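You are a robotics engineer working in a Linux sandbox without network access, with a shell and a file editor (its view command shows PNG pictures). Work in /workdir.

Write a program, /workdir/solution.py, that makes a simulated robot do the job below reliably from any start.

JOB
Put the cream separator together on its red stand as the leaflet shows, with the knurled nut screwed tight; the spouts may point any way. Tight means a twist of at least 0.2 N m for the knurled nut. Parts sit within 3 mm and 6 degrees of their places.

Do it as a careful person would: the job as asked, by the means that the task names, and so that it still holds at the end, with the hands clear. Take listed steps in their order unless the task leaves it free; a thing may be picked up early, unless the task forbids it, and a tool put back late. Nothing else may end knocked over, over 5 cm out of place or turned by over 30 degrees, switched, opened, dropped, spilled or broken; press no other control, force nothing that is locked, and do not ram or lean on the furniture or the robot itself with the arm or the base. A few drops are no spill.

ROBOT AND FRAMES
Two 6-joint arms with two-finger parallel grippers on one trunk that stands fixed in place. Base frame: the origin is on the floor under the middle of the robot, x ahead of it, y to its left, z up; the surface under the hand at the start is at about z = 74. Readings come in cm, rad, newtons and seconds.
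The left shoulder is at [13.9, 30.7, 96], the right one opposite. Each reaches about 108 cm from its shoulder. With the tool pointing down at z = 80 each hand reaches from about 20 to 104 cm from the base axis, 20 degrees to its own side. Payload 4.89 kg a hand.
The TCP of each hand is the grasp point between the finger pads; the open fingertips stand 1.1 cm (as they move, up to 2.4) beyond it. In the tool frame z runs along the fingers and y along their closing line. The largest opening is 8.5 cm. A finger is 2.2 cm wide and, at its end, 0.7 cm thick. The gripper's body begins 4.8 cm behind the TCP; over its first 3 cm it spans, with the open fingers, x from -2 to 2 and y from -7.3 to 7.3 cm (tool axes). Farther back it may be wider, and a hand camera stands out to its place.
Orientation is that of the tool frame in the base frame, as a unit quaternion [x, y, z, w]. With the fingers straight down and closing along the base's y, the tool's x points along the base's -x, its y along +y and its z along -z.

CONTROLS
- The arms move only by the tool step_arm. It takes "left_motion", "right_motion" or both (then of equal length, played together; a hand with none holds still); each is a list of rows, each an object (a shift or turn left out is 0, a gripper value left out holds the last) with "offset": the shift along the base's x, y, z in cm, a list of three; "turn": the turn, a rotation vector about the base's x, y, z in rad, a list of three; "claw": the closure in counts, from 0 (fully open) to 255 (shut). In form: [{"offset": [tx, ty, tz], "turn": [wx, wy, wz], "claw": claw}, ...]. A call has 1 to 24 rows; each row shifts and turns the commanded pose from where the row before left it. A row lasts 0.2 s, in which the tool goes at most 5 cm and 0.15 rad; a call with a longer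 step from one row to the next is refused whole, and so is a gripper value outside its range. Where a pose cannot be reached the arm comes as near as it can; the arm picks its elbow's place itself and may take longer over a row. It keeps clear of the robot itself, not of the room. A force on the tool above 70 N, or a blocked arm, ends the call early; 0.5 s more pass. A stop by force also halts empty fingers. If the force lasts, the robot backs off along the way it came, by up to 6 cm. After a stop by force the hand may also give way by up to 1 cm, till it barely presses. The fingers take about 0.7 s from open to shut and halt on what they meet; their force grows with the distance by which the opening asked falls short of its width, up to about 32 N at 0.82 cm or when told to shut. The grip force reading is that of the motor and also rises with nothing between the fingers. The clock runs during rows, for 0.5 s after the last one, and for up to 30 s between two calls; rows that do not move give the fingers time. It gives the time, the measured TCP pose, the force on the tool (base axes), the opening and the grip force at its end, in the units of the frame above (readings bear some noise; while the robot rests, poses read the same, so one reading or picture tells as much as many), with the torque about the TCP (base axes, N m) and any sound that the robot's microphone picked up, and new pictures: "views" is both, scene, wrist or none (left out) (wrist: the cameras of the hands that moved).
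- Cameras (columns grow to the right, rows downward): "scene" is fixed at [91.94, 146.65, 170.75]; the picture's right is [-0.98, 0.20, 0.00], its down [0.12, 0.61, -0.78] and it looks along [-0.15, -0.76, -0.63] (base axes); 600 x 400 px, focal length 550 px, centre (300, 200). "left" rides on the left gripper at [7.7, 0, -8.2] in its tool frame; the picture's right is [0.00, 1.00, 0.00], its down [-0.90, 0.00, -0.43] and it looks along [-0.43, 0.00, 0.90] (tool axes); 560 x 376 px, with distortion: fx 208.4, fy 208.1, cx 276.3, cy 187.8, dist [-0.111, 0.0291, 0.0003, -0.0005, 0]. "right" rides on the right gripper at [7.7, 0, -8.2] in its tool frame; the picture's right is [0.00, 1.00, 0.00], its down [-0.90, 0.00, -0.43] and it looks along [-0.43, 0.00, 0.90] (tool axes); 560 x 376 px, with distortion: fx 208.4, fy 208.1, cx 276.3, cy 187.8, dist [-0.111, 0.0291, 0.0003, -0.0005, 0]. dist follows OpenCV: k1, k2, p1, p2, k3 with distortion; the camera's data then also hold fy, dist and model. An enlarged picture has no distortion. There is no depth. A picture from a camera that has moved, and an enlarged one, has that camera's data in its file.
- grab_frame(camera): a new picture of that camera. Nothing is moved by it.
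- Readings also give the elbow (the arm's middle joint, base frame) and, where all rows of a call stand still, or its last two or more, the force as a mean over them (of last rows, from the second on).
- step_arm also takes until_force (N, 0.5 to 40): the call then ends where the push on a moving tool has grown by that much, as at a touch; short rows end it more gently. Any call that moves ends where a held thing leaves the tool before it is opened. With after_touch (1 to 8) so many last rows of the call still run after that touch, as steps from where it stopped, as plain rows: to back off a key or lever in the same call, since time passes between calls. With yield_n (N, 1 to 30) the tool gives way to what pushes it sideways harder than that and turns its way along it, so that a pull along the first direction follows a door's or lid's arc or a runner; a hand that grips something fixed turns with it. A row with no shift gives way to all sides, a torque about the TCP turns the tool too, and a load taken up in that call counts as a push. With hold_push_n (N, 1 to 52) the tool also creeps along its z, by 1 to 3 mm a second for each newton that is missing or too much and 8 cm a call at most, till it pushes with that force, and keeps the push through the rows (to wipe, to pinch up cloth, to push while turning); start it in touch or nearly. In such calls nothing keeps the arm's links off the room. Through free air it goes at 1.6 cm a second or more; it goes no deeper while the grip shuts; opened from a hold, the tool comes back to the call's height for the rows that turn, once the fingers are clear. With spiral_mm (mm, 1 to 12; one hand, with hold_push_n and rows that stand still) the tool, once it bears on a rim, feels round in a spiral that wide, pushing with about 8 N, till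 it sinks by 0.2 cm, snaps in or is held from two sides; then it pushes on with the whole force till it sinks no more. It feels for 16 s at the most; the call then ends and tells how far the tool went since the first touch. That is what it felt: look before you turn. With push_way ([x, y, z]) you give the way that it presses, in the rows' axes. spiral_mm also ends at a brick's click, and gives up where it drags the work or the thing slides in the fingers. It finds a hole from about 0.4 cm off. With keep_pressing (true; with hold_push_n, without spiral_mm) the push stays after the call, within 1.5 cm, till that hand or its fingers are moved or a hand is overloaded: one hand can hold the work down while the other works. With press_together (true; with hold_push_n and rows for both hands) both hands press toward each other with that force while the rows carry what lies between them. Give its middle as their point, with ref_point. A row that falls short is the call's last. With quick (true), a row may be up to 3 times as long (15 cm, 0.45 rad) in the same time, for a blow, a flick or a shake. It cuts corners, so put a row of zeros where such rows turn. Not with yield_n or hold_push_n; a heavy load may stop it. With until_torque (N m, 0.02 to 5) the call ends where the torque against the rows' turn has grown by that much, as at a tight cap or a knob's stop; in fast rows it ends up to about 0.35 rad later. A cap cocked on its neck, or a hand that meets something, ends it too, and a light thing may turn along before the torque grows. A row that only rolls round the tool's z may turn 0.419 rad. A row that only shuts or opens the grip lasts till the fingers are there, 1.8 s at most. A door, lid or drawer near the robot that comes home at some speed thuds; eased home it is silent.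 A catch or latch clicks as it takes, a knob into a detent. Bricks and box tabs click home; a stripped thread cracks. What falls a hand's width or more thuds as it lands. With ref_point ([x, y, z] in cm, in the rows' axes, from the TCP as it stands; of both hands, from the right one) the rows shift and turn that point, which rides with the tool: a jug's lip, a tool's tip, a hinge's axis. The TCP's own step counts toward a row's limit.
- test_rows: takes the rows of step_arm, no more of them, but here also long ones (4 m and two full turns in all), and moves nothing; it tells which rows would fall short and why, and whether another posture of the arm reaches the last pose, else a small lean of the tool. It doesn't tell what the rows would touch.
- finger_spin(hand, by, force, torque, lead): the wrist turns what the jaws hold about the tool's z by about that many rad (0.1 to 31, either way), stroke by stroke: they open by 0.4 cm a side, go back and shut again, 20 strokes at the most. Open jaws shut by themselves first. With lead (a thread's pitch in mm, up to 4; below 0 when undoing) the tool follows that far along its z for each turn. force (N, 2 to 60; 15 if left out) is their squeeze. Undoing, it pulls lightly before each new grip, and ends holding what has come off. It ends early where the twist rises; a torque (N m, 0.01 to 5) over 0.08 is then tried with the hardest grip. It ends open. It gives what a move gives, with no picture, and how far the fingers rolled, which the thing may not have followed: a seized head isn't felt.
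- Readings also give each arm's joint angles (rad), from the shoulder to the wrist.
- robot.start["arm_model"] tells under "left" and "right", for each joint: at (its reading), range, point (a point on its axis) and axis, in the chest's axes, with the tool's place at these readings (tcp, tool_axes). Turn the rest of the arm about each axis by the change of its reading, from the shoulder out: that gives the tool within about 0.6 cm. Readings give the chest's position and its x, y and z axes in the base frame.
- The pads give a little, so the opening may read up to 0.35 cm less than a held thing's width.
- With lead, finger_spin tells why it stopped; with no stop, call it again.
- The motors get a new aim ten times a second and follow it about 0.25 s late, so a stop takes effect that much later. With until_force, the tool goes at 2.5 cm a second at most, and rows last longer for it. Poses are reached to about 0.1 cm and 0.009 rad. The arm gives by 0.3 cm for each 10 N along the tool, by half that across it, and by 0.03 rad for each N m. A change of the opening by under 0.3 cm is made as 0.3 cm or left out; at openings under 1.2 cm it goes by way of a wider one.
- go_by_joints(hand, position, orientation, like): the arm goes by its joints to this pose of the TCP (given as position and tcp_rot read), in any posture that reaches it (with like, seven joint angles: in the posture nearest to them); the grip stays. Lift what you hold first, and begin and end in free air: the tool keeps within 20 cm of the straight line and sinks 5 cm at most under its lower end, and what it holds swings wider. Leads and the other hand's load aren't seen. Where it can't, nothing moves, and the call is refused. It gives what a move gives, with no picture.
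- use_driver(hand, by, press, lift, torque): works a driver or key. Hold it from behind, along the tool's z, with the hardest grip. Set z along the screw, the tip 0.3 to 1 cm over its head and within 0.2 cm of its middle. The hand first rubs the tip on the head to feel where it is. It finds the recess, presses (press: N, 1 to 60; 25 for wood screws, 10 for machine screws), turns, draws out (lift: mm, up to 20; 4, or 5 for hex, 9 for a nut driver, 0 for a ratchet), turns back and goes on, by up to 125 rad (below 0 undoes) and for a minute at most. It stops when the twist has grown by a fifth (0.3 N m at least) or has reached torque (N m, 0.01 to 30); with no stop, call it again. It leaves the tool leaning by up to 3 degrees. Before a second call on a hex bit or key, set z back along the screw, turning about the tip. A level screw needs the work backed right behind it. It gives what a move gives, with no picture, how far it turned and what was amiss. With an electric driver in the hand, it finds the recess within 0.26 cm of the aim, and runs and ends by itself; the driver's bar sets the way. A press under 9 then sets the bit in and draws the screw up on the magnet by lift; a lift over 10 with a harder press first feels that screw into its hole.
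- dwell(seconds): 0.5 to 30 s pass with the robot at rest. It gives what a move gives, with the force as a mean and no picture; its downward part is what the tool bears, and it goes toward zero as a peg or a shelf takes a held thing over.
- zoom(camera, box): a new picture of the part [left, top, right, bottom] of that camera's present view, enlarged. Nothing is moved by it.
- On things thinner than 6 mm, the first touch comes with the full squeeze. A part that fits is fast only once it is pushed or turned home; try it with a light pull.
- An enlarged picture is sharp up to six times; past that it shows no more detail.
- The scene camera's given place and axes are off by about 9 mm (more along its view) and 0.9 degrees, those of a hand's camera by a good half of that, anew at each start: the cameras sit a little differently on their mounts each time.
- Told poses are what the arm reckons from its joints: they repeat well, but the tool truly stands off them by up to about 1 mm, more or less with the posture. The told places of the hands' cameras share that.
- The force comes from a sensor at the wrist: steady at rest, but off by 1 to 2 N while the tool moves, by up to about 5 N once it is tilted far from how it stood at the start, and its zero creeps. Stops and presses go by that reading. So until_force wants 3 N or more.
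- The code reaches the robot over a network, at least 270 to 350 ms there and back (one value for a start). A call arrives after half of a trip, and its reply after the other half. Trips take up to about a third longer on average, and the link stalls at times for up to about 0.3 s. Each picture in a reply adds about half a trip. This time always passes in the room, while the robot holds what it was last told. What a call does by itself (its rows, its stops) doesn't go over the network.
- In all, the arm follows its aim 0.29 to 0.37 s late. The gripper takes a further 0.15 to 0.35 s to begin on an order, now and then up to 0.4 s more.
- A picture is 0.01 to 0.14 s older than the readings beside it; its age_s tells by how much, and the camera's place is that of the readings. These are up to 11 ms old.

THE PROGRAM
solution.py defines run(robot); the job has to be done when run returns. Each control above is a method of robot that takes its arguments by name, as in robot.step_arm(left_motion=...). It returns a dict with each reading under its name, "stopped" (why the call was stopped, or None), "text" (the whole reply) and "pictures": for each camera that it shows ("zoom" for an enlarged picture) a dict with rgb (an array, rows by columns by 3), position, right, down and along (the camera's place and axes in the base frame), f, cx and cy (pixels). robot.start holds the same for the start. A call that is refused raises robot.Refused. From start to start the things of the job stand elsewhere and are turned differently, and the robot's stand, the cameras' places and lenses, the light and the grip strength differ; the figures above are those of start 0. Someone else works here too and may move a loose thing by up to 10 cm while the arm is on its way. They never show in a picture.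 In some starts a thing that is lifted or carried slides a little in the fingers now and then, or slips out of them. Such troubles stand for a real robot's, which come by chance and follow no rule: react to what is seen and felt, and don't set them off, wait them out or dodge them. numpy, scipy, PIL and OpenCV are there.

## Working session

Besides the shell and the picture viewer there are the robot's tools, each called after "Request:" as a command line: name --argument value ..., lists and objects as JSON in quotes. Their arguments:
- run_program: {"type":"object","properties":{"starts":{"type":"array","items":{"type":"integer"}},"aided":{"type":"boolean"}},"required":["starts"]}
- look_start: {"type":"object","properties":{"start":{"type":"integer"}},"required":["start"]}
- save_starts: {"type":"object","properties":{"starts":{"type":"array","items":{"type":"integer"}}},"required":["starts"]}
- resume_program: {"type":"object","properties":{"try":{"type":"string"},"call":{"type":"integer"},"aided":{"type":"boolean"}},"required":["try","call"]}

Start 0 reads:
time_s: 0.0
left_position: [42.52, 51.11, 105.35]
left_tcp_rot: [0.0, 1.0, 0.0, 0.0]
left_wrist_force: [0.0, 0.0, 0.0]
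left_torque: [0.0, 0.0, 0.0]
left_finger_gap: 8.52
left_grip_force: 0.0
left_joint angles: [-0.609, -0.321, 0.0, 2.065, 1.744, 1.571, -0.607]
left_elbow: [-4.59, 33.79, 136.3]
right_position: [55.84, -4.85, 108.87]
right_tcp_rot: [0.0, 1.0, 0.0, 0.0]
right_wrist_force: [0.0, 0.0, 0.0]
right_torque: [0.0, 0.0, 0.0]
right_finger_gap: 8.52
right_grip_force: 0.2
right_joint angles: [0.422, 0.279, 0.0, 1.389, 1.669, 1.571, 0.424]
right_elbow: [16.41, -36.6, 136.89]
chest position: [-0.0, 0.02, 96.01]
chest axes: [[1.0, 0.0, 0.0], [0.0, 1.0, 0.0], [0.0, 0.0, 1.0]]
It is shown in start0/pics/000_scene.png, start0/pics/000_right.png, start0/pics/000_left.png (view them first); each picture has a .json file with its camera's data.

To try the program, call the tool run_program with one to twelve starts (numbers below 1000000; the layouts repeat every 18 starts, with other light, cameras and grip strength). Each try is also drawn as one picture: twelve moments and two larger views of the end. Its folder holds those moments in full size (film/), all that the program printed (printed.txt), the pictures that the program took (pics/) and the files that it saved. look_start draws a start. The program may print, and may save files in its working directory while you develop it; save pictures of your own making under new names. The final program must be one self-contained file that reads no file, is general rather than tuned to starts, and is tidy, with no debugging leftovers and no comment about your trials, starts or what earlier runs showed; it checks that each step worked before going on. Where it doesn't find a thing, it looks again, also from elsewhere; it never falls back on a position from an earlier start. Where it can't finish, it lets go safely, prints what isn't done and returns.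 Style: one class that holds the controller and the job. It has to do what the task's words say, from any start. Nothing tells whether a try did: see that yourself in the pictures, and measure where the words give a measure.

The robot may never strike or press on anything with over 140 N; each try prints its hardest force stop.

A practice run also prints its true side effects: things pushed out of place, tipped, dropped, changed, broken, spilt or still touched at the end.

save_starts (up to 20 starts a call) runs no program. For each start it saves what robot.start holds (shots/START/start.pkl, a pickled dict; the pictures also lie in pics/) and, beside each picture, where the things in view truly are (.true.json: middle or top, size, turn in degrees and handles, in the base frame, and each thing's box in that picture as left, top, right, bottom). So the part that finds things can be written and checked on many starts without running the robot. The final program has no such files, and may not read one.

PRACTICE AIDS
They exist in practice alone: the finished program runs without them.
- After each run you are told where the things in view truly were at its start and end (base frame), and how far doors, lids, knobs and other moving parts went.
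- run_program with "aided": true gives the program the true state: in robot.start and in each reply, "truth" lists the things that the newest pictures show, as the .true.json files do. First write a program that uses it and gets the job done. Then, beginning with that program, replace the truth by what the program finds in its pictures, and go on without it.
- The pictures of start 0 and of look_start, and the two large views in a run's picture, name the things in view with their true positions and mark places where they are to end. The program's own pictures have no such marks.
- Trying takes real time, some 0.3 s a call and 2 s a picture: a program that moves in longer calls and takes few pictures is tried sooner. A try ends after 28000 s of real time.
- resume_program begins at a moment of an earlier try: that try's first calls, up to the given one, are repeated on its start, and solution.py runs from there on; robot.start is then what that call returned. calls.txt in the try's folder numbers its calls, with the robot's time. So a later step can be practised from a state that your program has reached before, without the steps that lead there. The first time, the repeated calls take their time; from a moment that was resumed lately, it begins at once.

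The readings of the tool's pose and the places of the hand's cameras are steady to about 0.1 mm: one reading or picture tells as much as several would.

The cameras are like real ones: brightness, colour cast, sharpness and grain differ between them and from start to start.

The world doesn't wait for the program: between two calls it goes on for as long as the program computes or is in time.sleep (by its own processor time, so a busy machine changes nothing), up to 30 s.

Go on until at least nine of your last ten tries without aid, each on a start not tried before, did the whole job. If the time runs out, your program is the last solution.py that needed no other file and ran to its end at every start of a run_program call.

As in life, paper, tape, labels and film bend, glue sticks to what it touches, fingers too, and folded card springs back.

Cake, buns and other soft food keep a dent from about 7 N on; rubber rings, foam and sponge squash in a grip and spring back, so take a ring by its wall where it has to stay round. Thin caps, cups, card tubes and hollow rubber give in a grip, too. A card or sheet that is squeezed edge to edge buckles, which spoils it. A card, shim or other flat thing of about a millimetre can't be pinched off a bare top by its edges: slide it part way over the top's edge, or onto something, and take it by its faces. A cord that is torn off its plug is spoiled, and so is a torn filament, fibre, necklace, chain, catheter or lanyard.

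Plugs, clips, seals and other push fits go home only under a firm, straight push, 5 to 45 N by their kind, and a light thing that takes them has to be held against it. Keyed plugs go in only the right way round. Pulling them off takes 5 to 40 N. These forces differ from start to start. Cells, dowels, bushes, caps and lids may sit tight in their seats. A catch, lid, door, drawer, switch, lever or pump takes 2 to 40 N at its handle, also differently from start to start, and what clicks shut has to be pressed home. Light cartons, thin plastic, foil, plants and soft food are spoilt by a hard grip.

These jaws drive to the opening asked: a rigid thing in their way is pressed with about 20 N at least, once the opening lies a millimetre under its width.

```bash
cd /workdir; ls -laR . | head -50; cat start0/pics/*.json; nproc; free -g; python3 -c "import cv2, scipy, numpy; print(cv2.__version__, scipy.__version__, numpy.__version__)"; pip list 2>/dev/null
```

```text
.:
total 16
drwxr-xr-x  4 agent agent 4096 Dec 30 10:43 .
drwxr-xr-x 22 root  root  4096 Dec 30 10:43 ..
drwxr-xr-x  2 agent agent 4096 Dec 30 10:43 pics
drwxr-xr-x  3 agent agent 4096 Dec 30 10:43 start0

./pics:
total 8
drwxr-xr-x 2 agent agent 4096 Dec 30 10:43 .
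drwxr-xr-x 4 agent agent 4096 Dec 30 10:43 ..

./start0:
total 12
drwxr-xr-x 3 agent agent 4096 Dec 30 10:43 .
drwxr-xr-x 4 agent agent 4096 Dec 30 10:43 ..
drwxr-xr-x 2 agent agent 4096 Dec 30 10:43 pics

./start0/pics:
total 1096
drwxr-xr-x 2 agent agent   4096 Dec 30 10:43 .
drwxr-xr-x 3 agent agent   4096 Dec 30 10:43 ..
-rw-r--r-- 1 agent agent    273 Jan  1  1970 000_left.json
-rw-r--r-- 1 agent agent 341291 Jan  1  1970 000_left.png
-rw-r--r-- 1 agent agent    272 Jan  1  1970 000_right.json
-rw-r--r-- 1 agent agent 336799 Jan  1  1970 000_right.png
-rw-r--r-- 1 agent agent    197 Jan  1  1970 000_scene.json
-rw-r--r-- 1 agent agent 414086 Jan  1  1970 000_scene.png
{"position": [34.86, 51.18, 113.57], "right": [-0.0004, 1.0, -0.0018], "down": [0.9027, 0.0011, 0.4305], "along": [0.4305, -0.0015, -0.9027], "f": 208.4, "cx": 276.3, "cy": 187.8, "fy": 208.1, "dist": [-0.111, 0.0291, 0.0003, -0.0005, 0], "model": "radial", "age_s": 0.037}{"position": [48.07, -4.78, 117.03], "right": [0.0004, 1.0, -0.0013], "down": [0.9026, 0.0002, 0.4304], "along": [0.4304, -0.0012, -0.9026], "f": 208.4, "cx": 276.3, "cy": 187.8, "fy": 208.1, "dist": [-0.111, 0.0291, 0.0003, -0.0005, 0], "model": "radial", "age_s": 0.017}{"position": [91.94, 146.65, 170.75], "right": [-0.9805, 0.1964, 0.0], "down": [0.1231, 0.6143, -0.7794], "along": [-0.1531, -0.7642, -0.6265], "f": 549.5, "cx": 300.0, "cy": 200.0, "age_s": 0.073}2
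               total        used        free      shared  buff/cache   available
Mem:               3           0           3           0           0           3
Swap:              0           0           0
4.12.0 1.16.1 2.3.5
```

View /workdir/start0/pics/000_scene.png

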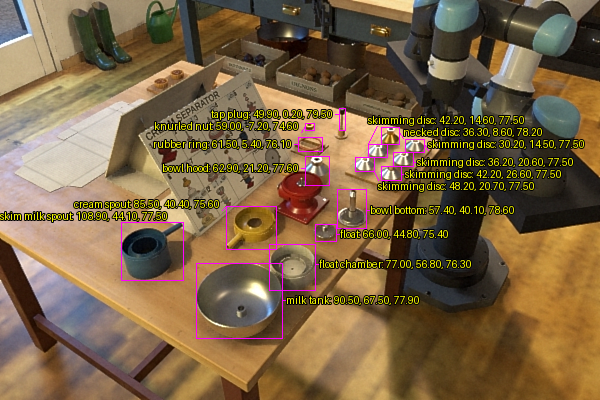

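View /workdir/start0/pics/000_right.png

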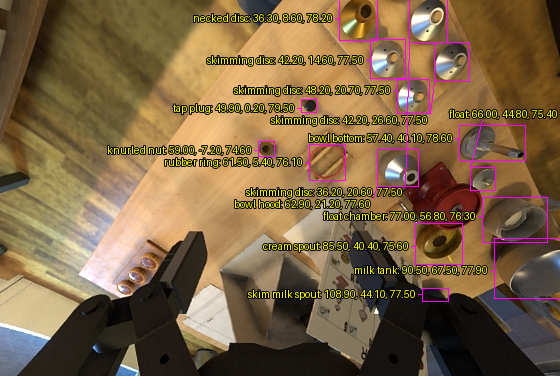

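View /workdir/start0/pics/000_left.png

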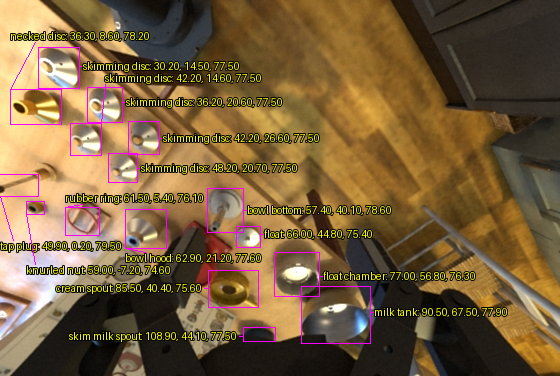

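Request:
save_starts --starts '[0,1,2,3,4,5,6,7,8,9,10,11,12,13,14,15,16,17]'

```text
shots/0: start.pkl, pics/000_scene.true.json, pics/000_right.true.json, pics/000_left.true.json
shots/1: start.pkl, pics/000_scene.true.json, pics/000_right.true.json, pics/000_left.true.json
shots/2: start.pkl, pics/000_scene.true.json, pics/000_right.true.json, pics/000_left.true.json
shots/3: start.pkl, pics/000_scene.true.json, pics/000_right.true.json, pics/000_left.true.json
shots/4: start.pkl, pics/000_scene.true.json, pics/000_right.true.json, pics/000_left.true.json
shots/5: start.pkl, pics/000_scene.true.json, pics/000_right.true.json, pics/000_left.true.json
shots/6: start.pkl, pics/000_scene.true.json, pics/000_right.true.json, pics/000_left.true.json
shots/7: start.pkl, pics/000_scene.true.json, pics/000_right.true.json, pics/000_left.true.json
shots/8: start.pkl, pics/000_scene.true.json, pics/000_right.true.json, pics/000_left.true.json
shots/9: start.pkl, pics/000_scene.true.json, pics/000_right.true.json, pics/000_left.true.json
shots/10: start.pkl, pics/000_scene.true.json, pics/000_right.true.json, pics/000_left.true.json
shots/11: start.pkl, pics/000_scene.true.json, pics/000_right.true.json, pics/000_left.true.json
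shots/12: start.pkl, pics/000_scene.true.json, pics/000_right.true.json, pics/000_left.true.json
shots/13: start.pkl, pics/000_scene.true.json, pics/000_right.true.json, pics/000_left.true.json
shots/14: start.pkl, pics/000_scene.true.json, pics/000_right.true.json, pics/000_left.true.json
shots/15: start.pkl, pics/000_scene.true.json, pics/000_right.true.json, pics/000_left.true.json
shots/16: start.pkl, pics/000_scene.true.json, pics/000_right.true.json, pics/000_left.true.json
shots/17: start.pkl, pics/000_scene.true.json, pics/000_right.true.json, pics/000_left.true.json
```

Request:
look_start --start 1

```text
time_s: 0.0
left_position: [54.24, 48.04, 109.73]
left_tcp_rot: [0.001, 1.0, 0.0, 0.0]
left_wrist_force: [0.0, 0.0, 0.0]
left_torque: [0.0, 0.0, 0.0]
left_finger_gap: 8.52
left_grip_force: 0.0
left_joint angles: [-0.403, -0.051, 0.0, 1.738, 1.686, 1.571, -0.405]
left_elbow: [4.29, 40.49, 138.39]
right_position: [56.05, 0.36, 103.15]
right_tcp_rot: [0.0, 1.0, 0.0, 0.0]
right_wrist_force: [0.0, 0.0, 0.0]
right_torque: [0.0, 0.0, 0.0]
right_finger_gap: 8.52
right_grip_force: 0.0
right_joint angles: [0.497, 0.382, 0.0, 1.396, 1.778, 1.571, 0.497]
right_elbow: [19.6, -33.8, 135.39]
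chest position: [0.0, -0.01, 95.99]
chest axes: [[1.0, 0.0, 0.0], [0.0, 1.0, 0.0], [0.0, 0.0, 1.0]]
pictures: runs/002_start1/pics/000_scene.png, runs/002_start1/pics/000_right.png, runs/002_start1/pics/000_left.png
```

```bash
cd /workdir; cat shots/0/pics/000_scene.true.json; echo; ls shots/0 shots/0/pics; python3 -c "
import pickle
d=pickle.load(open('shots/0/start.pkl','rb'))
for k,v in d.items():
    if k=='pictures':
        for c,p in v.items(): print(c,{a:(b if a!='rgb' else b.shape) for a,b in p.items()})
    else: print(k,repr(v))
"
```

```text
{"time_s": 0.0, "things": [{"name": "bowl bottom", "centre": [57.4, 40.1, 78.6], "size": [7.8, 7.8, 9.3], "yaw": -145.0, "tilt": 0, "foot_top_z": [74.0, 83.3], "box": [337, 189, 366, 228]}, {"name": "rubber ring", "centre": [61.5, 5.4, 76.1], "size": [7.6, 7.6, 0.3], "yaw": -134.0, "tilt": 0, "foot_top_z": [76.0, 76.3], "box": [298, 137, 322, 151]}, {"name": "skimming disc", "centre": [42.2, 26.6, 77.5], "size": [5.8, 5.7, 2.0], "yaw": -135.0, "tilt": 0, "foot_top_z": [76.4, 78.5], "box": [381, 166, 401, 180]}, {"name": "skimming disc", "centre": [36.2, 20.6, 77.5], "size": [5.8, 5.7, 2.0], "yaw": -135.0, "tilt": 0, "foot_top_z": [76.4, 78.5], "box": [393, 152, 413, 166]}, {"name": "skimming disc", "centre": [30.2, 14.5, 77.5], "size": [5.8, 5.7, 2.0], "yaw": -135.0, "tilt": 0, "foot_top_z": [76.4, 78.5], "box": [405, 139, 424, 152]}, {"name": "skimming disc", "centre": [48.2, 20.7, 77.5], "size": [5.8, 5.7, 2.0], "yaw": -135.0, "tilt": 0, "foot_top_z": [76.4, 78.5], "box": [355, 157, 374, 171]}, {"name": "skimming disc", "centre": [42.2, 14.6, 77.5], "size": [5.8, 5.7, 2.0], "yaw": -135.0, "tilt": 0, "foot_top_z": [76.4, 78.5], "box": [368, 144, 387, 157]}, {"name": "necked disc", "centre": [36.3, 8.6, 78.2], "size":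 [5.8, 5.7, 3.6], "yaw": -135.0, "tilt": 0, "foot_top_z": [76.4, 80.0], "box": [381, 127, 399, 144]}, {"name": "bowl hood", "centre": [62.9, 21.2, 77.6], "size": [7.2, 7.2, 7.2], "yaw": -120.0, "tilt": 0, "foot_top_z": [74.0, 81.2], "box": [305, 156, 329, 185]}, {"name": "skim milk spout", "centre": [108.9, 44.1, 77.5], "size": [17.1, 11.2, 7.1], "yaw": -140.0, "tilt": 0, "foot_top_z": [74.0, 81.1], "box": [121, 222, 183, 280]}, {"name": "cream spout", "centre": [85.5, 40.4, 75.6], "size": [16.1, 11.2, 3.3], "yaw": 42.0, "tilt": 0, "foot_top_z": [74.0, 77.3], "box": [226, 206, 276, 249]}, {"name": "float chamber", "centre": [77.0, 56.8, 76.3], "size": [11.2, 11.2, 4.7], "yaw": -142.0, "tilt": 0, "foot_top_z": [74.0, 78.7], "box": [269, 244, 315, 290]}, {"name": "float", "centre": [66.0, 44.8, 75.4], "size": [5.6, 5.6, 2.8], "yaw": -146.0, "tilt": 0, "foot_top_z": [74.0, 76.8], "box": [315, 224, 336, 241]}, {"name": "milk tank", "centre": [90.5, 67.5, 77.9], "size": [18.0, 17.5, 7.9], "yaw": -135.0, "tilt": 0, "foot_top_z": [74.0, 81.9], "box": [196, 263, 282, 338]}, {"name": "tap plug", "centre": [49.9, 0.2, 79.5], "size": [1.8, 1.8, 9.5], "yaw": -109.0, "tilt": 0, "foot_top_z": [74.8, 84.3], "box": [339, 108, 345, 130]}, {"name": "knurled nut", "centre": [59.0, -7.2, 74.6], "size": [3.0, 2.9, 1.2], "yaw": -169.0, "tilt": 0, "foot_top_z": [74.0, 75.2], "box": [305, 123, 314, 130]}]}
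shots/0:
pics
start.pkl

shots/0/pics:
000_left.json
000_left.png
000_left.true.json
000_right.json
000_right.png
000_right.true.json
000_scene.json
000_scene.png
000_scene.true.json
stopped None
text 'time_s: 0.0\nleft_position: [42.52, 51.11, 105.35]\nleft_tcp_rot: [0.0, 1.0, 0.0, 0.0]\nleft_wrist_force: [0.0, 0.0, 0.0]\nleft_torque: [0.0, 0.0, 0.0]\nleft_finger_gap: 8.52\nleft_grip_force: 0.0\nleft_joint angles: [-0.609, -0.321, 0.0, 2.065, 1.744, 1.571, -0.607]\nleft_elbow: [-4.59, 33.79, 136.3]\nright_position: [55.84, -4.85, 108.87]\nright_tcp_rot: [0.0, 1.0, 0.0, 0.0]\nright_wrist_force: [0.0, 0.0, 0.0]\nright_torque: [0.0, 0.0, 0.0]\nright_finger_gap: 8.52\nright_grip_force: 0.2\nright_joint angles: [0.422, 0.279, 0.0, 1.389, 1.669, 1.571, 0.424]\nright_elbow: [16.41, -36.6, 136.89]\nchest position: [-0.0, 0.02, 96.01]\nchest axes: [[1.0, 0.0, 0.0], [0.0, 1.0, 0.0], [0.0, 0.0, 1.0]]'
time_s 0.0
left_position [42.52, 51.11, 105.35]
left_tcp_rot [0.0, 1.0, 0.0, 0.0]
left_wrist_force [0.0, 0.0, 0.0]
left_torque [0.0, 0.0, 0.0]
left_finger_gap 8.52
left_grip_force 0.0
left_joint angles [-0.609, -0.321, 0.0, 2.065, 1.744, 1.571, -0.607]
left_elbow [-4.59, 33.79, 136.3]
right_position [55.84, -4.85, 108.87]
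right_tcp_rot [0.0, 1.0, 0.0, 0.0]
right_wrist_force [0.0, 0.0, 0.0]
right_torque [0.0, 0.0, 0.0]
right_finger_gap 8.52
right_grip_force 0.2
right_joint angles [0.422, 0.279, 0.0, 1.389, 1.669, 1.571, 0.424]
right_elbow [16.41, -36.6, 136.89]
chest position [-0.0, 0.02, 96.01]
chest axes [[1.0, 0.0, 0.0], [0.0, 1.0, 0.0], [0.0, 0.0, 1.0]]
scene {'position': array([ 91.94, 146.65, 170.75]), 'right': array([-0.9805,  0.1964,  0.    ]), 'down': array([ 0.1231,  0.6143, -0.7794]), 'along': array([-0.1531, -0.7642, -0.6265]), 'f': 549.5, 'cx': 300.0, 'cy': 200.0, 'age_s': 0.073, 'rgb': (400, 600, 3)}
right {'position': array([ 48.07,  -4.78, 117.03]), 'right': array([ 4.0e-04,  1.0e+00, -1.3e-03]), 'down': array([9.026e-01, 2.000e-04, 4.304e-01]), 'along': array([ 0.4304, -0.0012, -0.9026]), 'f': 208.4, 'cx': 276.3, 'cy': 187.8, 'fy': 208.1, 'dist': array([-0.111 ,  0.0291,  0.0003, -0.0005,  0.    ]), 'model': 'radial', 'age_s': 0.017, 'rgb': (376, 560, 3)}
left {'position': array([ 34.86,  51.18, 113.57]), 'right': array([-4.0e-04,  1.0e+00, -1.8e-03]), 'down': array([0.9027, 0.0011, 0.4305]), 'along': array([ 0.4305, -0.0015, -0.9027]), 'f': 208.4, 'cx': 276.3, 'cy': 187.8, 'fy': 208.1, 'dist': array([-0.111 ,  0.0291,  0.0003, -0.0005,  0.    ]), 'model': 'radial', 'age_s': 0.037, 'rgb': (376, 560, 3)}
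arm_model {'left': {'at': [-0.60842, -0.32149, 0.0, 2.06542, 1.74341, 1.5708, -0.60772], 'range': [[-2.96706, 2.96706], [-1.65806, 1.95477], [0.0, 0.0], [0.03491, 2.86234], [-1.15192, 4.76475], [-2.96706, 2.96706], [-3.05433, 3.05433]], 'point': [[6.0, 42.0, 0.0], [13.89, 30.68, 0.0], [13.89, 30.68, 0.0], [-4.62, 33.75, 40.32], [27.07, 55.82, 33.57], [34.33, 45.4, 33.57], [42.53, 51.11, 23.56]], 'axis': [[0.0, 0.0, -1.0], [-0.5715, 0.8206, 0.0], [0.0, 0.0, 0.0], [-0.5715, 0.8206, 0.0], [0.5715, -0.8206, 0.0], [0.8206, 0.5715, -0.0005], [0.0004, 0.0003, 1.0]], 'slides': [False, False, False, False, False, False, False], 'tcp': [42.52, 51.11, 9.36], 'tool_axes': [[-1.0, -0.0005, 0.0004], [-0.0005, 1.0, -0.0003], [-0.0004, -0.0003, -1.0]]}, 'right': {'at': [0.42324, 0.27855, 0.0, 1.38928, 1.66801, 1.57045, 0.42324], 'range': [[-2.96706, 2.96706], [-1.65806, 1.95477], [0.0, 0.0], [0.03491, 2.86234], [-1.15192, 4.76475], [-2.96706, 2.96706], [-3.05433, 3.05433]], 'point': [[6.0, -42.0, 0.0], [0.33, -29.42, 0.0], [0.33, -29.42, 0.0], [16.37, -36.56, 40.86], [51.94, -20.54, 37.06], [46.73, -8.96, 37.06], [55.84, -4.85, 27.06]], 'axis': [[0.0, 0.0, 1.0], [-0.4107, 0.9118, 0.0], [0.0, 0.0, 0.0], [-0.4107, 0.9118, 0.0], [0.4107, -0.9118, 0.0], [-0.9118, -0.4107, 0.0], [-0.0001, 0.0003, -1.0]], 'slides': [False, False, False, False, False, False, False], 'tcp': [55.84, -4.84, 12.86], 'tool_axes': [[-1.0, 0.0001, 0.0001], [0.0001, 1.0, 0.0003], [-0.0001, 0.0003, -1.0]]}}
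```

View /workdir/runs/002_start1/pics/000_scene.png

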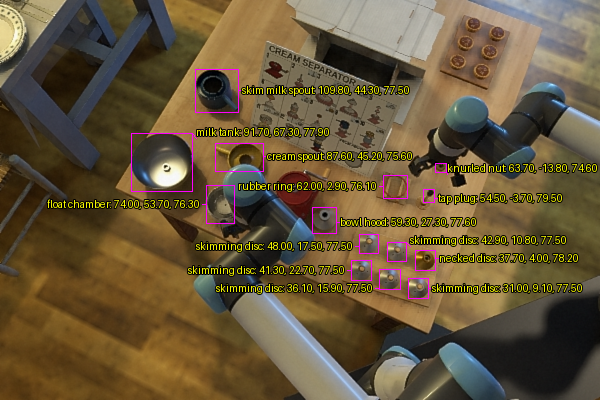

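```bash
cd /workdir; mkdir -p tmp; python3 -c "
import pickle, numpy as np, cv2, json
ims=[]
for s in range(18):
    d=pickle.load(open(f'shots/{s}/start.pkl','rb'))
    im=d['pictures']['scene']['rgb'].copy()
    cv2.putText(im,str(s),(5,25),0,0.9,(255,255,0),2)
    ims.append(im)
    p=d['pictures']['scene']
    print(s,p['position'],p['along'],p['f'],d['left_position'],d['right_position'],d['chest position'], d['pictures']['left']['f'], d['pictures']['left']['dist'],d['pictures']['left']['rgb'].shape)
for k in range(2):
    rows=[np.hstack(ims[k*9+i*3:k*9+i*3+3]) for i in range(3)]
    cv2.imwrite(f'tmp/m{k}.png',np.vstack(rows)[:,:,::-1])
for s in range(18):
    T={}
    for c in ['scene','left','right']:
        for t in json.load(open(f'shots/{s}/pics/000_{c}.true.json'))['things']:
            T[(t['name'],tuple(t['centre']))]=t
    print('---',s,len(T))
    print('; '.join(f\"{t['name']} {t['centre']} {t['size']} {t['yaw']}\" for t in T.values()))
"
```

```text
0 [ 91.94 146.65 170.75] [-0.1531 -0.7642 -0.6265] 549.5 [42.52, 51.11, 105.35] [55.84, -4.85, 108.87] [-0.0, 0.02, 96.01] 208.4 [-0.111   0.0291  0.0003 -0.0005  0.    ] (376, 560, 3)
1 [ 21.28  49.99 222.48] [ 0.3056 -0.1131 -0.9454] 510.8 [54.24, 48.04, 109.73] [56.05, 0.36, 103.15] [0.0, -0.01, 95.99] 208.4 [-0.111   0.0291  0.0003 -0.0005  0.    ] (376, 560, 3)
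2 [  8.75  22.64 176.51] [ 0.5316  0.0067 -0.847 ] 373.0 [42.42, 48.76, 103.55] [47.32, -3.26, 113.08] [0.0, -0.01, 95.99] 208.4 [-0.111   0.0291  0.0003 -0.0005  0.    ] (376, 560, 3)
3 [107.36  20.87 218.96] [-0.2466 -0.3273 -0.9122] 549.5 [47.2, -4.83, 111.98] [49.71, -52.59, 103.83] [0.01, -0.0, 96.0] 208.4 [-0.111   0.0291  0.0003 -0.0005  0.    ] (376, 560, 3)
4 [ 89.11   9.98 187.68] [-0.1662 -0.3259 -0.9307] 491.5 [47.39, 2.4, 110.2] [53.09, -49.41, 102.26] [-0.01, 0.01, 96.0] 208.4 [-0.111   0.0291  0.0003 -0.0005  0.    ] (376, 560, 3)
5 [ 89.63 119.73 144.21] [-0.1711 -0.7985 -0.5772] 460.2 [57.62, 53.62, 111.11] [55.99, -1.96, 108.33] [0.0, 0.0, 96.01] 208.4 [-0.111   0.0291  0.0003 -0.0005  0.    ] (376, 560, 3)
6 [ 31.04  72.08 222.34] [ 0.2407 -0.2361 -0.9415] 549.5 [58.8, 54.93, 106.03] [47.24, 4.38, 113.09] [-0.02, -0.0, 96.0] 208.4 [-0.111   0.0291  0.0003 -0.0005  0.    ] (376, 560, 3)
7 [150.2   22.48 201.37] [-0.517  -0.3346 -0.7879] 549.5 [56.04, 1.58, 103.94] [47.08, -41.01, 111.84] [-0.01, 0.02, 96.01] 208.4 [-0.111   0.0291  0.0003 -0.0005  0.    ] (376, 560, 3)
8 [ 89.17 108.77 160.66] [-0.1551 -0.691  -0.706 ] 417.8 [45.32, 38.77, 104.63] [47.36, 1.85, 110.7] [0.01, 0.01, 96.01] 208.4 [-0.111   0.0291  0.0003 -0.0005  0.    ] (376, 560, 3)
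9 [ 69.47 100.06 173.17] [ 0.0509 -0.5472 -0.8354] 515.7 [51.65, 57.91, 107.61] [47.36, -1.76, 110.56] [-0.01, -0.01, 95.98] 208.4 [-0.111   0.0291  0.0003 -0.0005  0.    ] (376, 560, 3)
10 [ 55.54  73.2  188.98] [ 0.103  -0.346  -0.9326] 476.0 [37.55, 41.62, 109.62] [56.08, -1.63, 106.45] [0.02, 0.01, 96.01] 208.4 [-0.111   0.0291  0.0003 -0.0005  0.    ] (376, 560, 3)
11 [114.27 141.3  162.36] [-0.3049 -0.7776 -0.5499] 549.5 [41.41, 48.72, 102.38] [47.32, 3.1, 111.45] [0.01, 0.01, 96.0] 208.4 [-0.111   0.0291  0.0003 -0.0005  0.    ] (376, 560, 3)
12 [ 85.68 123.13 200.15] [-0.0698 -0.5716 -0.8176] 549.5 [50.06, 62.49, 102.22] [55.88, -3.33, 104.3] [-0.0, 0.0, 95.98] 208.4 [-0.111   0.0291  0.0003 -0.0005  0.    ] (376, 560, 3)
13 [ 89.04 103.85 166.44] [-0.1492 -0.6421 -0.752 ] 388.0 [49.76, 53.61, 111.26] [47.38, -1.98, 111.15] [-0.0, 0.01, 95.99] 208.4 [-0.111   0.0291  0.0003 -0.0005  0.    ] (376, 560, 3)
14 [ 75.52  95.01 175.69] [-0.0549 -0.5527 -0.8316] 402.0 [39.7, 45.7, 108.94] [47.39, 2.55, 110.97] [0.0, -0.01, 95.99] 208.4 [-0.111   0.0291  0.0003 -0.0005  0.    ] (376, 560, 3)
15 [  9.96  20.97 173.62] [ 0.5313  0.0679 -0.8445] 365.4 [55.04, 48.78, 106.75] [56.0, 1.62, 103.37] [-0.0, 0.01, 95.99] 208.4 [-0.111   0.0291  0.0003 -0.0005  0.    ] (376, 560, 3)
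16 [112.62 145.35 166.17] [-0.296 -0.765 -0.572] 549.5 [41.97, 43.35, 105.92] [55.93, 3.22, 108.49] [0.0, -0.02, 96.0] 208.4 [-0.111   0.0291  0.0003 -0.0005  0.    ] (376, 560, 3)
17 [ 13.37  50.11 219.32] [ 0.3989 -0.1234 -0.9087] 549.5 [53.45, 53.4, 109.09] [47.41, -1.49, 110.41] [-0.02, 0.01, 95.99] 208.4 [-0.111   0.0291  0.0003 -0.0005  0.    ] (376, 560, 3)
--- 0 16
bowl bottom [57.4, 40.1, 78.6] [7.8, 7.8, 9.3] -145.0; rubber ring [61.5, 5.4, 76.1] [7.6, 7.6, 0.3] -134.0; skimming disc [42.2, 26.6, 77.5] [5.8, 5.7, 2.0] -135.0; skimming disc [36.2, 20.6, 77.5] [5.8, 5.7, 2.0] -135.0; skimming disc [30.2, 14.5, 77.5] [5.8, 5.7, 2.0] -135.0; skimming disc [48.2, 20.7, 77.5] [5.8, 5.7, 2.0] -135.0; skimming disc [42.2, 14.6, 77.5] [5.8, 5.7, 2.0] -135.0; necked disc [36.3, 8.6, 78.2] [5.8, 5.7, 3.6] -135.0; bowl hood [62.9, 21.2, 77.6] [7.2, 7.2, 7.2] -120.0; skim milk spout [108.9, 44.1, 77.5] [17.1, 11.2, 7.1] -140.0; cream spout [85.5, 40.4, 75.6] [16.1, 11.2, 3.3] 42.0; float chamber [77.0, 56.8, 76.3] [11.2, 11.2, 4.7] -142.0; float [66.0, 44.8, 75.4] [5.6, 5.6, 2.8] -146.0; milk tank [90.5, 67.5, 77.9] [18.0, 17.5, 7.9] -135.0; tap plug [49.9, 0.2, 79.5] [1.8, 1.8, 9.5] -109.0; knurled nut [59.0, -7.2, 74.6] [3.0, 2.9, 1.2] -169.0
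--- 1 16
bowl bottom [54.4, 38.6, 78.6] [7.8, 7.8, 9.3] -129.0; rubber ring [62.0, 2.9, 76.1] [7.6, 7.6, 0.3] -128.0; skimming disc [41.3, 22.7, 77.5] [5.8, 5.7, 2.0] -127.0; skimming disc [36.1, 15.9, 77.5] [5.8, 5.7, 2.0] -127.0; skimming disc [31.0, 9.1, 77.5] [5.8, 5.7, 2.0] -127.0; skimming disc [48.0, 17.5, 77.5] [5.8, 5.7, 2.0] -127.0; skimming disc [42.9, 10.8, 77.5] [5.8, 5.7, 2.0] -127.0; necked disc [37.7, 4.0, 78.2] [5.8, 5.7, 3.6] -127.0; bowl hood [59.3, 27.3, 77.6] [7.2, 7.2, 7.2] -137.0; skim milk spout [109.8, 44.3, 77.5] [17.1, 11.2, 7.1] -156.0; cream spout [87.6, 45.2, 75.6] [16.1, 11.2, 3.3] 45.0; float chamber [74.0, 53.7, 76.3] [11.2, 11.2, 4.7] -120.0; float [65.7, 43.9, 75.4] [5.6, 5.6, 2.8] -132.0; milk tank [91.7, 67.3, 77.9] [18.0, 17.5, 7.9] -135.0; tap plug [54.5, -3.7, 79.5] [1.8, 1.8, 9.5] -99.0; knurled nut [63.7, -13.8, 74.6] [3.0, 2.9, 1.2] -97.0
--- 2 16
bowl bottom [52.1, 33.4, 78.6] [7.8, 7.8, 9.3] -113.0; rubber ring [62.0, 1.5, 76.1] [7.6, 7.6, 0.3] -138.0; skimming disc [40.8, 23.2, 77.5] [5.8, 5.7, 2.0] -138.0; skimming disc [34.5, 17.5, 77.5] [5.8, 5.7, 2.0] -138.0; skimming disc [28.1, 11.9, 77.5] [5.8, 5.7, 2.0] -138.0; skimming disc [46.5, 16.8, 77.5] [5.8, 5.7, 2.0] -138.0; skimming disc [40.1, 11.2, 77.5] [5.8, 5.7, 2.0] -138.0; necked disc [33.8, 5.5, 78.2] [5.8, 5.7, 3.6] -138.0; bowl hood [59.4, 25.1, 77.6] [7.2, 7.2, 7.2] -136.0; skim milk spout [110.3, 41.8, 77.5] [17.1, 11.2, 7.1] -116.0; cream spout [88.1, 42.0, 75.6] [16.1, 11.2, 3.3] 45.0; float chamber [77.0, 54.1, 76.3] [11.2, 11.2, 4.7] -142.0; float [67.2, 46.2, 75.4] [5.6, 5.6, 2.8] -131.0; milk tank [91.2, 67.5, 77.9] [18.0, 17.5, 7.9] -136.0; tap plug [48.8, 5.0, 79.5] [1.8, 1.8, 9.5] -166.0; knurled nut [54.7, -11.9, 74.6] [3.0, 2.9, 1.2] -166.0
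--- 3 16
bowl bottom [60.6, -14.4, 78.6] [7.8, 7.8, 9.3] -174.0; rubber ring [46.9, -34.3, 76.1] [7.6, 7.6, 0.3] 175.0; skimming disc [48.5, -14.4, 77.5] [5.8, 5.7, 2.0] 174.0; skimming disc [40.1, -13.5, 77.5] [5.8, 5.7, 2.0] 174.0; skimming disc [31.6, -12.7, 77.5] [5.8, 5.7, 2.0] 174.0; skimming disc [47.7, -22.8, 77.5] [5.8, 5.7, 2.0] 174.0; skimming disc [39.3, -22.0, 77.5] [5.8, 5.7, 2.0] 174.0; necked disc [30.8, -21.2, 78.2] [5.8, 5.7, 3.6] 174.0; bowl hood [59.8, -34.0, 77.6] [7.2, 7.2, 7.2] -157.0; skim milk spout [109.6, -50.7, 77.5] [17.1, 11.2, 7.1] 176.0; cream spout [91.8, -32.7, 75.6] [16.1, 11.2, 3.3] 7.0; float chamber [93.4, -14.8, 76.3] [11.2, 11.2, 4.7] -174.0; float [77.4, -16.2, 75.4] [5.6, 5.6, 2.8] -147.0; milk tank [111.6, -21.3, 77.9] [18.0, 17.5, 7.9] 176.0; tap plug [33.9, -40.8, 79.5] [1.8, 1.8, 9.5] -158.0; knurled nut [39.8, -51.5, 74.6] [3.0, 2.9, 1.2] 150.0
--- 4 16
bowl bottom [60.5, -15.5, 78.6] [7.8, 7.8, 9.3] -156.0; rubber ring [44.8, -39.7, 76.1] [7.6, 7.6, 0.3] -177.0; skimming disc [46.6, -15.5, 77.5] [5.8, 5.7, 2.0] 176.0; skimming disc [38.1, -14.9, 77.5] [5.8, 5.7, 2.0] 176.0; skimming disc [29.6, -14.4, 77.5] [5.8, 5.7, 2.0] 176.0; skimming disc [46.1, -23.9, 77.5] [5.8, 5.7, 2.0] 176.0; skimming disc [37.6, -23.4, 77.5] [5.8, 5.7, 2.0] 176.0; necked disc [29.1, -22.9, 78.2] [5.8, 5.7, 3.6] 176.0; bowl hood [59.3, -30.7, 77.6] [7.2, 7.2, 7.2] -178.0; skim milk spout [108.0, -50.8, 77.5] [17.1, 11.2, 7.1] -162.0; cream spout [90.5, -29.3, 75.6] [16.1, 11.2, 3.3] 4.0; float chamber [91.9, -13.5, 76.3] [11.2, 11.2, 4.7] 170.0; float [76.7, -16.0, 75.4] [5.6, 5.6, 2.8] 169.0; milk tank [112.1, -27.1, 77.9] [18.0, 17.5, 7.9] 179.0; tap plug [34.8, -33.0, 79.5] [1.8, 1.8, 9.5] -155.0; knurled nut [42.8, -58.6, 74.6] [3.0, 2.9, 1.2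] -176.0
--- 5 16
bowl bottom [52.8, 32.1, 78.6] [7.8, 7.8, 9.3] -108.0; rubber ring [60.4, 2.0, 76.1] [7.6, 7.6, 0.3] -130.0; skimming disc [41.7, 21.2, 77.5] [5.8, 5.7, 2.0] -131.0; skimming disc [36.1, 14.8, 77.5] [5.8, 5.7, 2.0] -131.0; skimming disc [30.6, 8.3, 77.5] [5.8, 5.7, 2.0] -131.0; skimming disc [48.1, 15.7, 77.5] [5.8, 5.7, 2.0] -131.0; skimming disc [42.6, 9.2, 77.5] [5.8, 5.7, 2.0] -131.0; necked disc [37.0, 2.8, 78.2] [5.8, 5.7, 3.6] -131.0; bowl hood [64.0, 22.3, 77.6] [7.2, 7.2, 7.2] -141.0; skim milk spout [106.4, 53.1, 77.5] [17.1, 11.2, 7.1] -136.0; cream spout [84.7, 40.0, 75.6] [16.1, 11.2, 3.3] 49.0; float chamber [77.2, 55.5, 76.3] [11.2, 11.2, 4.7] -139.0; float [57.5, 42.8, 75.4] [5.6, 5.6, 2.8] -118.0; milk tank [92.3, 66.1, 77.9] [18.0, 17.5, 7.9] -133.0; tap plug [50.3, -3.6, 79.5] [1.8, 1.8, 9.5] -104.0; knurled nut [61.5, -14.5, 74.6] [3.0, 2.9, 1.2] -141.0
--- 6 16
bowl bottom [51.1, 33.6, 78.6] [7.8, 7.8, 9.3] -164.0; rubber ring [66.1, 2.9, 76.1] [7.6, 7.6, 0.3] -109.0; skimming disc [42.3, 21.5, 77.5] [5.8, 5.7, 2.0] -135.0; skimming disc [36.3, 15.5, 77.5] [5.8, 5.7, 2.0] -135.0; skimming disc [30.3, 9.4, 77.5] [5.8, 5.7, 2.0] -135.0; skimming disc [48.3, 15.5, 77.5] [5.8, 5.7, 2.0] -135.0; skimming disc [42.3, 9.5, 77.5] [5.8, 5.7, 2.0] -135.0; necked disc [36.4, 3.4, 78.2] [5.8, 5.7, 3.6] -135.0; bowl hood [60.5, 20.3, 77.6] [7.2, 7.2, 7.2] -132.0; skim milk spout [108.4, 52.0, 77.5] [17.1, 11.2, 7.1] -135.0; cream spout [83.1, 42.2, 75.6] [16.1, 11.2, 3.3] 50.0; float chamber [76.4, 57.3, 76.3] [11.2, 11.2, 4.7] -147.0; float [63.8, 42.3, 75.4] [5.6, 5.6, 2.8] -149.0; milk tank [93.7, 65.4, 77.9] [18.0, 17.5, 7.9] -139.0; tap plug [52.8, 0.3, 79.5] [1.8, 1.8, 9.5] -148.0; knurled nut [44.9, -9.7, 74.6] [3.0, 2.9, 1.2] -99.0
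--- 7 16
bowl bottom [58.6, -11.2, 78.6] [7.8, 7.8, 9.3] -172.0; rubber ring [45.9, -36.6, 76.1] [7.6, 7.6, 0.3] -178.0; skimming disc [43.5, -13.1, 77.5] [5.8, 5.7, 2.0] -180.0; skimming disc [35.0, -13.1, 77.5] [5.8, 5.7, 2.0] -180.0; skimming disc [26.5, -13.1, 77.5] [5.8, 5.7, 2.0] -180.0; skimming disc [43.6, -21.6, 77.5] [5.8, 5.7, 2.0] -180.0; skimming disc [35.1, -21.6, 77.5] [5.8, 5.7, 2.0] -180.0; necked disc [26.6, -21.6, 78.2] [5.8, 5.7, 3.6] -180.0; bowl hood [56.7, -24.5, 77.6] [7.2, 7.2, 7.2] -151.0; skim milk spout [108.5, -51.9, 77.5] [17.1, 11.2, 7.1] -159.0; cream spout [93.0, -32.2, 75.6] [16.1, 11.2, 3.3] -6.0; float chamber [92.1, -14.0, 76.3] [11.2, 11.2, 4.7] -169.0; float [78.6, -9.8, 75.4] [5.6, 5.6, 2.8] -179.0; milk tank [111.4, -21.5, 77.9] [18.0, 17.5, 7.9] -177.0; tap plug [31.8, -31.2, 79.5] [1.8, 1.8, 9.5] 159.0; knurled nut [35.8, -49.7, 74.6] [3.0, 2.9, 1.2] -144.0
--- 8 16
bowl bottom [50.4, 30.8, 78.6] [7.8, 7.8, 9.3] -118.0; rubber ring [59.0, 5.6, 76.1] [7.6, 7.6, 0.3] -122.0; skimming disc [44.0, 21.2, 77.5] [5.8, 5.7, 2.0] -135.0; skimming disc [37.9, 15.3, 77.5] [5.8, 5.7, 2.0] -135.0; skimming disc [31.8, 9.3, 77.5] [5.8, 5.7, 2.0] -135.0; skimming disc [49.9, 15.2, 77.5] [5.8, 5.7, 2.0] -135.0; skimming disc [43.9, 9.2, 77.5] [5.8, 5.7, 2.0] -135.0; necked disc [37.8, 3.3, 78.2] [5.8, 5.7, 3.6] -135.0; bowl hood [61.7, 22.2, 77.6] [7.2, 7.2, 7.2] -124.0; skim milk spout [111.0, 48.1, 77.5] [17.1, 11.2, 7.1] -135.0; cream spout [87.6, 45.2, 75.6] [16.1, 11.2, 3.3] 45.0; float chamber [75.1, 52.9, 76.3] [11.2, 11.2, 4.7] -126.0; float [65.8, 41.9, 75.4] [5.6, 5.6, 2.8] -118.0; milk tank [93.3, 65.1, 77.9] [18.0, 17.5, 7.9] -138.0; tap plug [49.8, 0.4, 79.5] [1.8, 1.8, 9.5] -121.0; knurled nut [61.6, -13.6, 74.6] [3.0, 2.9, 1.2] -99.0
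--- 9 16
bowl bottom [53.8, 35.5, 78.6] [7.8, 7.8, 9.3] -150.0; rubber ring [56.3, 5.5, 76.1] [7.6, 7.6, 0.3] -132.0; skimming disc [41.3, 23.8, 77.5] [5.8, 5.7, 2.0] -124.0; skimming disc [36.5, 16.8, 77.5] [5.8, 5.7, 2.0] -124.0; skimming disc [31.7, 9.8, 77.5] [5.8, 5.7, 2.0] -124.0; skimming disc [48.3, 19.0, 77.5] [5.8, 5.7, 2.0] -124.0; skimming disc [43.5, 12.0, 77.5] [5.8, 5.7, 2.0] -124.0; necked disc [38.7, 5.0, 78.2] [5.8, 5.7, 3.6] -124.0; bowl hood [64.4, 21.4, 77.6] [7.2, 7.2, 7.2] -156.0; skim milk spout [110.2, 41.7, 77.5] [17.1, 11.2, 7.1] -104.0; cream spout [85.1, 46.6, 75.6] [16.1, 11.2, 3.3] 46.0; float chamber [72.2, 54.1, 76.3] [11.2, 11.2, 4.7] -132.0; float [62.8, 42.4, 75.4] [5.6, 5.6, 2.8] -111.0; milk tank [91.4, 67.2, 77.9] [18.0, 17.5, 7.9] -131.0; tap plug [49.0, -3.2, 79.5] [1.8, 1.8, 9.5] -155.0; knurled nut [52.7, -15.1, 74.6] [3.0, 2.9, 1.2] -169.0
--- 10 16
bowl bottom [54.1, 32.6, 78.6] [7.8, 7.8, 9.3] -137.0; rubber ring [61.2, 8.1, 76.1] [7.6, 7.6, 0.3] -141.0; skimming disc [42.7, 23.2, 77.5] [5.8, 5.7, 2.0] -131.0; skimming disc [37.2, 16.8, 77.5] [5.8, 5.7, 2.0] -131.0; skimming disc [31.7, 10.4, 77.5] [5.8, 5.7, 2.0] -131.0; skimming disc [49.2, 17.7, 77.5] [5.8, 5.7, 2.0] -131.0; skimming disc [43.6, 11.3, 77.5] [5.8, 5.7, 2.0] -131.0; necked disc [38.1, 4.8, 78.2] [5.8, 5.7, 3.6] -131.0; bowl hood [60.3, 22.3, 77.6] [7.2, 7.2, 7.2] -133.0; skim milk spout [110.7, 47.2, 77.5] [17.1, 11.2, 7.1] -123.0; cream spout [85.1, 43.6, 75.6] [16.1, 11.2, 3.3] 50.0; float chamber [74.3, 53.2, 76.3] [11.2, 11.2, 4.7] -132.0; float [64.0, 43.7, 75.4] [5.6, 5.6, 2.8] -126.0; milk tank [97.6, 61.0, 77.9] [18.0, 17.5, 7.9] -130.0; tap plug [53.2, -1.5, 79.5] [1.8, 1.8, 9.5] -171.0; knurled nut [63.9, -6.3, 74.6] [3.0, 2.9, 1.2] -109.0
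--- 11 16
bowl bottom [53.8, 33.5, 78.6] [7.8, 7.8, 9.3] -121.0; rubber ring [61.0, 3.6, 76.1] [7.6, 7.6, 0.3] -156.0; skimming disc [45.1, 23.1, 77.5] [5.8, 5.7, 2.0] -132.0; skimming disc [39.4, 16.8, 77.5] [5.8, 5.7, 2.0] -132.0; skimming disc [33.7, 10.4, 77.5] [5.8, 5.7, 2.0] -132.0; skimming disc [51.4, 17.4, 77.5] [5.8, 5.7, 2.0] -132.0; skimming disc [45.7, 11.1, 77.5] [5.8, 5.7, 2.0] -132.0; necked disc [40.0, 4.7, 78.2] [5.8, 5.7, 3.6] -132.0; bowl hood [62.5, 22.5, 77.6] [7.2, 7.2, 7.2] -111.0; skim milk spout [107.1, 44.5, 77.5] [17.1, 11.2, 7.1] -139.0; cream spout [87.6, 45.2, 75.6] [16.1, 11.2, 3.3] 45.0; float chamber [73.9, 53.9, 76.3] [11.2, 11.2, 4.7] -123.0; float [63.8, 43.6, 75.4] [5.6, 5.6, 2.8] -116.0; milk tank [93.3, 64.4, 77.9] [18.0, 17.5, 7.9] -135.0; tap plug [50.8, -5.8, 79.5] [1.8, 1.8, 9.5] -173.0; knurled nut [42.6, -9.0, 74.6] [3.0, 2.9, 1.2] -139.0
--- 12 16
bowl bottom [53.6, 36.7, 78.6] [7.8, 7.8, 9.3] -155.0; rubber ring [59.9, 4.0, 76.1] [7.6, 7.6, 0.3] -146.0; skimming disc [44.7, 23.4, 77.5] [5.8, 5.7, 2.0] -139.0; skimming disc [38.2, 17.9, 77.5] [5.8, 5.7, 2.0] -139.0; skimming disc [31.8, 12.3, 77.5] [5.8, 5.7, 2.0] -139.0; skimming disc [50.2, 17.0, 77.5] [5.8, 5.7, 2.0] -139.0; skimming disc [43.8, 11.4, 77.5] [5.8, 5.7, 2.0] -139.0; necked disc [37.4, 5.9, 78.2] [5.8, 5.7, 3.6] -139.0; bowl hood [65.5, 20.5, 77.6] [7.2, 7.2, 7.2] -155.0; skim milk spout [110.3, 47.4, 77.5] [17.1, 11.2, 7.1] -138.0; cream spout [86.6, 43.1, 75.6] [16.1, 11.2, 3.3] 48.0; float chamber [75.2, 53.5, 76.3] [11.2, 11.2, 4.7] -152.0; float [68.2, 43.2, 75.4] [5.6, 5.6, 2.8] -126.0; milk tank [91.4, 67.9, 77.9] [18.0, 17.5, 7.9] -131.0; tap plug [50.7, -0.1, 79.5] [1.8, 1.8, 9.5] -132.0; knurled nut [44.0, -8.0, 74.6] [3.0, 2.9, 1.2] -142.0
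--- 13 16
bowl bottom [54.4, 33.2, 78.6] [7.8, 7.8, 9.3] -117.0; rubber ring [58.8, 5.8, 76.1] [7.6, 7.6, 0.3] -138.0; skimming disc [42.1, 20.9, 77.5] [5.8, 5.7, 2.0] -134.0; skimming disc [36.1, 14.8, 77.5] [5.8, 5.7, 2.0] -134.0; skimming disc [30.2, 8.7, 77.5] [5.8, 5.7, 2.0] -134.0; skimming disc [48.2, 15.0, 77.5] [5.8, 5.7, 2.0] -134.0; skimming disc [42.2, 8.9, 77.5] [5.8, 5.7, 2.0] -134.0; necked disc [36.3, 2.8, 78.2] [5.8, 5.7, 3.6] -134.0; bowl hood [65.1, 17.0, 77.6] [7.2, 7.2, 7.2] -117.0; skim milk spout [111.2, 41.9, 77.5] [17.1, 11.2, 7.1] -109.0; cream spout [86.0, 41.4, 75.6] [16.1, 11.2, 3.3] 52.0; float chamber [76.8, 53.4, 76.3] [11.2, 11.2, 4.7] -138.0; float [66.3, 45.4, 75.4] [5.6, 5.6, 2.8] -162.0; milk tank [90.8, 67.6, 77.9] [18.0, 17.5, 7.9] -131.0; tap plug [45.8, -1.9, 79.5] [1.8, 1.8, 9.5] -139.0; knurled nut [64.1, -10.5, 74.6] [3.0, 2.9, 1.2] -159.0
--- 14 16
bowl bottom [57.6, 36.3, 78.6] [7.8, 7.8, 9.3] -111.0; rubber ring [58.4, 6.0, 76.1] [7.6, 7.6, 0.3] -131.0; skimming disc [42.1, 22.5, 77.5] [5.8, 5.7, 2.0] -131.0; skimming disc [36.5, 16.0, 77.5] [5.8, 5.7, 2.0] -131.0; skimming disc [31.0, 9.6, 77.5] [5.8, 5.7, 2.0] -131.0; skimming disc [48.5, 16.9, 77.5] [5.8, 5.7, 2.0] -131.0; skimming disc [42.9, 10.5, 77.5] [5.8, 5.7, 2.0] -131.0; necked disc [37.4, 4.0, 78.2] [5.8, 5.7, 3.6] -131.0; bowl hood [61.8, 20.3, 77.6] [7.2, 7.2, 7.2] -151.0; skim milk spout [110.1, 42.4, 77.5] [17.1, 11.2, 7.1] -153.0; cream spout [85.3, 42.8, 75.6] [16.1, 11.2, 3.3] 43.0; float chamber [77.4, 55.9, 76.3] [11.2, 11.2, 4.7] -124.0; float [66.3, 45.2, 75.4] [5.6, 5.6, 2.8] -114.0; milk tank [93.2, 66.1, 77.9] [18.0, 17.5, 7.9] -133.0; tap plug [59.2, -7.2, 79.5] [1.8, 1.8, 9.5] -140.0; knurled nut [43.2, -7.6, 74.6] [3.0, 2.9, 1.2] -124.0
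--- 15 16
bowl bottom [48.2, 30.4, 78.6] [7.8, 7.8, 9.3] -140.0; rubber ring [57.7, 6.0, 76.1] [7.6, 7.6, 0.3] -135.0; skimming disc [42.6, 19.5, 77.5] [5.8, 5.7, 2.0] -137.0; skimming disc [36.4, 13.7, 77.5] [5.8, 5.7, 2.0] -137.0; skimming disc [30.2, 7.9, 77.5] [5.8, 5.7, 2.0] -137.0; skimming disc [48.4, 13.4, 77.5] [5.8, 5.7, 2.0] -137.0; skimming disc [42.2, 7.5, 77.5] [5.8, 5.7, 2.0] -137.0; necked disc [36.0, 1.7, 78.2] [5.8, 5.7, 3.6] -137.0; bowl hood [64.9, 20.2, 77.6] [7.2, 7.2, 7.2] -171.0; skim milk spout [107.6, 42.9, 77.5] [17.1, 11.2, 7.1] -139.0; cream spout [85.8, 43.6, 75.6] [16.1, 11.2, 3.3] 66.0; float chamber [77.4, 58.2, 76.3] [11.2, 11.2, 4.7] -131.0; float [57.4, 37.1, 75.4] [5.6, 5.6, 2.8] -166.0; milk tank [95.2, 65.0, 77.9] [18.0, 17.5, 7.9] -138.0; tap plug [53.9, -6.5, 79.5] [1.8, 1.8, 9.5] -132.0; knurled nut [57.9, -11.2, 74.6] [3.0, 2.9, 1.2] -169.0
--- 16 16
bowl bottom [53.7, 32.5, 78.6] [7.8, 7.8, 9.3] -135.0; rubber ring [62.5, 4.4, 76.1] [7.6, 7.6, 0.3] -130.0; skimming disc [41.0, 24.7, 77.5] [5.8, 5.7, 2.0] -131.0; skimming disc [35.4, 18.3, 77.5] [5.8, 5.7, 2.0] -131.0; skimming disc [29.8, 11.9, 77.5] [5.8, 5.7, 2.0] -131.0; skimming disc [47.4, 19.2, 77.5] [5.8, 5.7, 2.0] -131.0; skimming disc [41.8, 12.7, 77.5] [5.8, 5.7, 2.0] -131.0; necked disc [36.2, 6.3, 78.2] [5.8, 5.7, 3.6] -131.0; bowl hood [62.0, 24.5, 77.6] [7.2, 7.2, 7.2] -158.0; skim milk spout [107.5, 51.9, 77.5] [17.1, 11.2, 7.1] -141.0; cream spout [85.5, 43.0, 75.6] [16.1, 11.2, 3.3] 46.0; float chamber [77.0, 55.4, 76.3] [11.2, 11.2, 4.7] -155.0; float [64.2, 49.5, 75.4] [5.6, 5.6, 2.8] -137.0; milk tank [92.5, 66.9, 77.9] [18.0, 17.5, 7.9] -129.0; tap plug [45.8, -1.1, 79.5] [1.8, 1.8, 9.5] -141.0; knurled nut [59.1, -6.6, 74.6] [3.0, 2.9, 1.2] -161.0
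--- 17 16
bowl bottom [54.9, 34.7, 78.6] [7.8, 7.8, 9.3] -111.0; rubber ring [64.1, 3.6, 76.1] [7.6, 7.6, 0.3] -109.0; skimming disc [42.1, 21.0, 77.5] [5.8, 5.7, 2.0] -134.0; skimming disc [36.2, 14.8, 77.5] [5.8, 5.7, 2.0] -134.0; skimming disc [30.4, 8.7, 77.5] [5.8, 5.7, 2.0] -134.0; skimming disc [48.2, 15.1, 77.5] [5.8, 5.7, 2.0] -134.0; skimming disc [42.4, 8.9, 77.5] [5.8, 5.7, 2.0] -134.0; necked disc [36.5, 2.8, 78.2] [5.8, 5.7, 3.6] -134.0; bowl hood [61.4, 23.1, 77.6] [7.2, 7.2, 7.2] -165.0; skim milk spout [109.7, 48.6, 77.5] [17.1, 11.2, 7.1] -133.0; cream spout [84.4, 42.4, 75.6] [16.1, 11.2, 3.3] 37.0; float chamber [72.3, 54.4, 76.3] [11.2, 11.2, 4.7] -130.0; float [66.8, 41.8, 75.4] [5.6, 5.6, 2.8] -149.0; milk tank [91.9, 68.1, 77.9] [18.0, 17.5, 7.9] -139.0; tap plug [51.3, -3.4, 79.5] [1.8, 1.8, 9.5] -150.0; knurled nut [56.3, -10.1, 74.6] [3.0, 2.9, 1.2] -156.0
```

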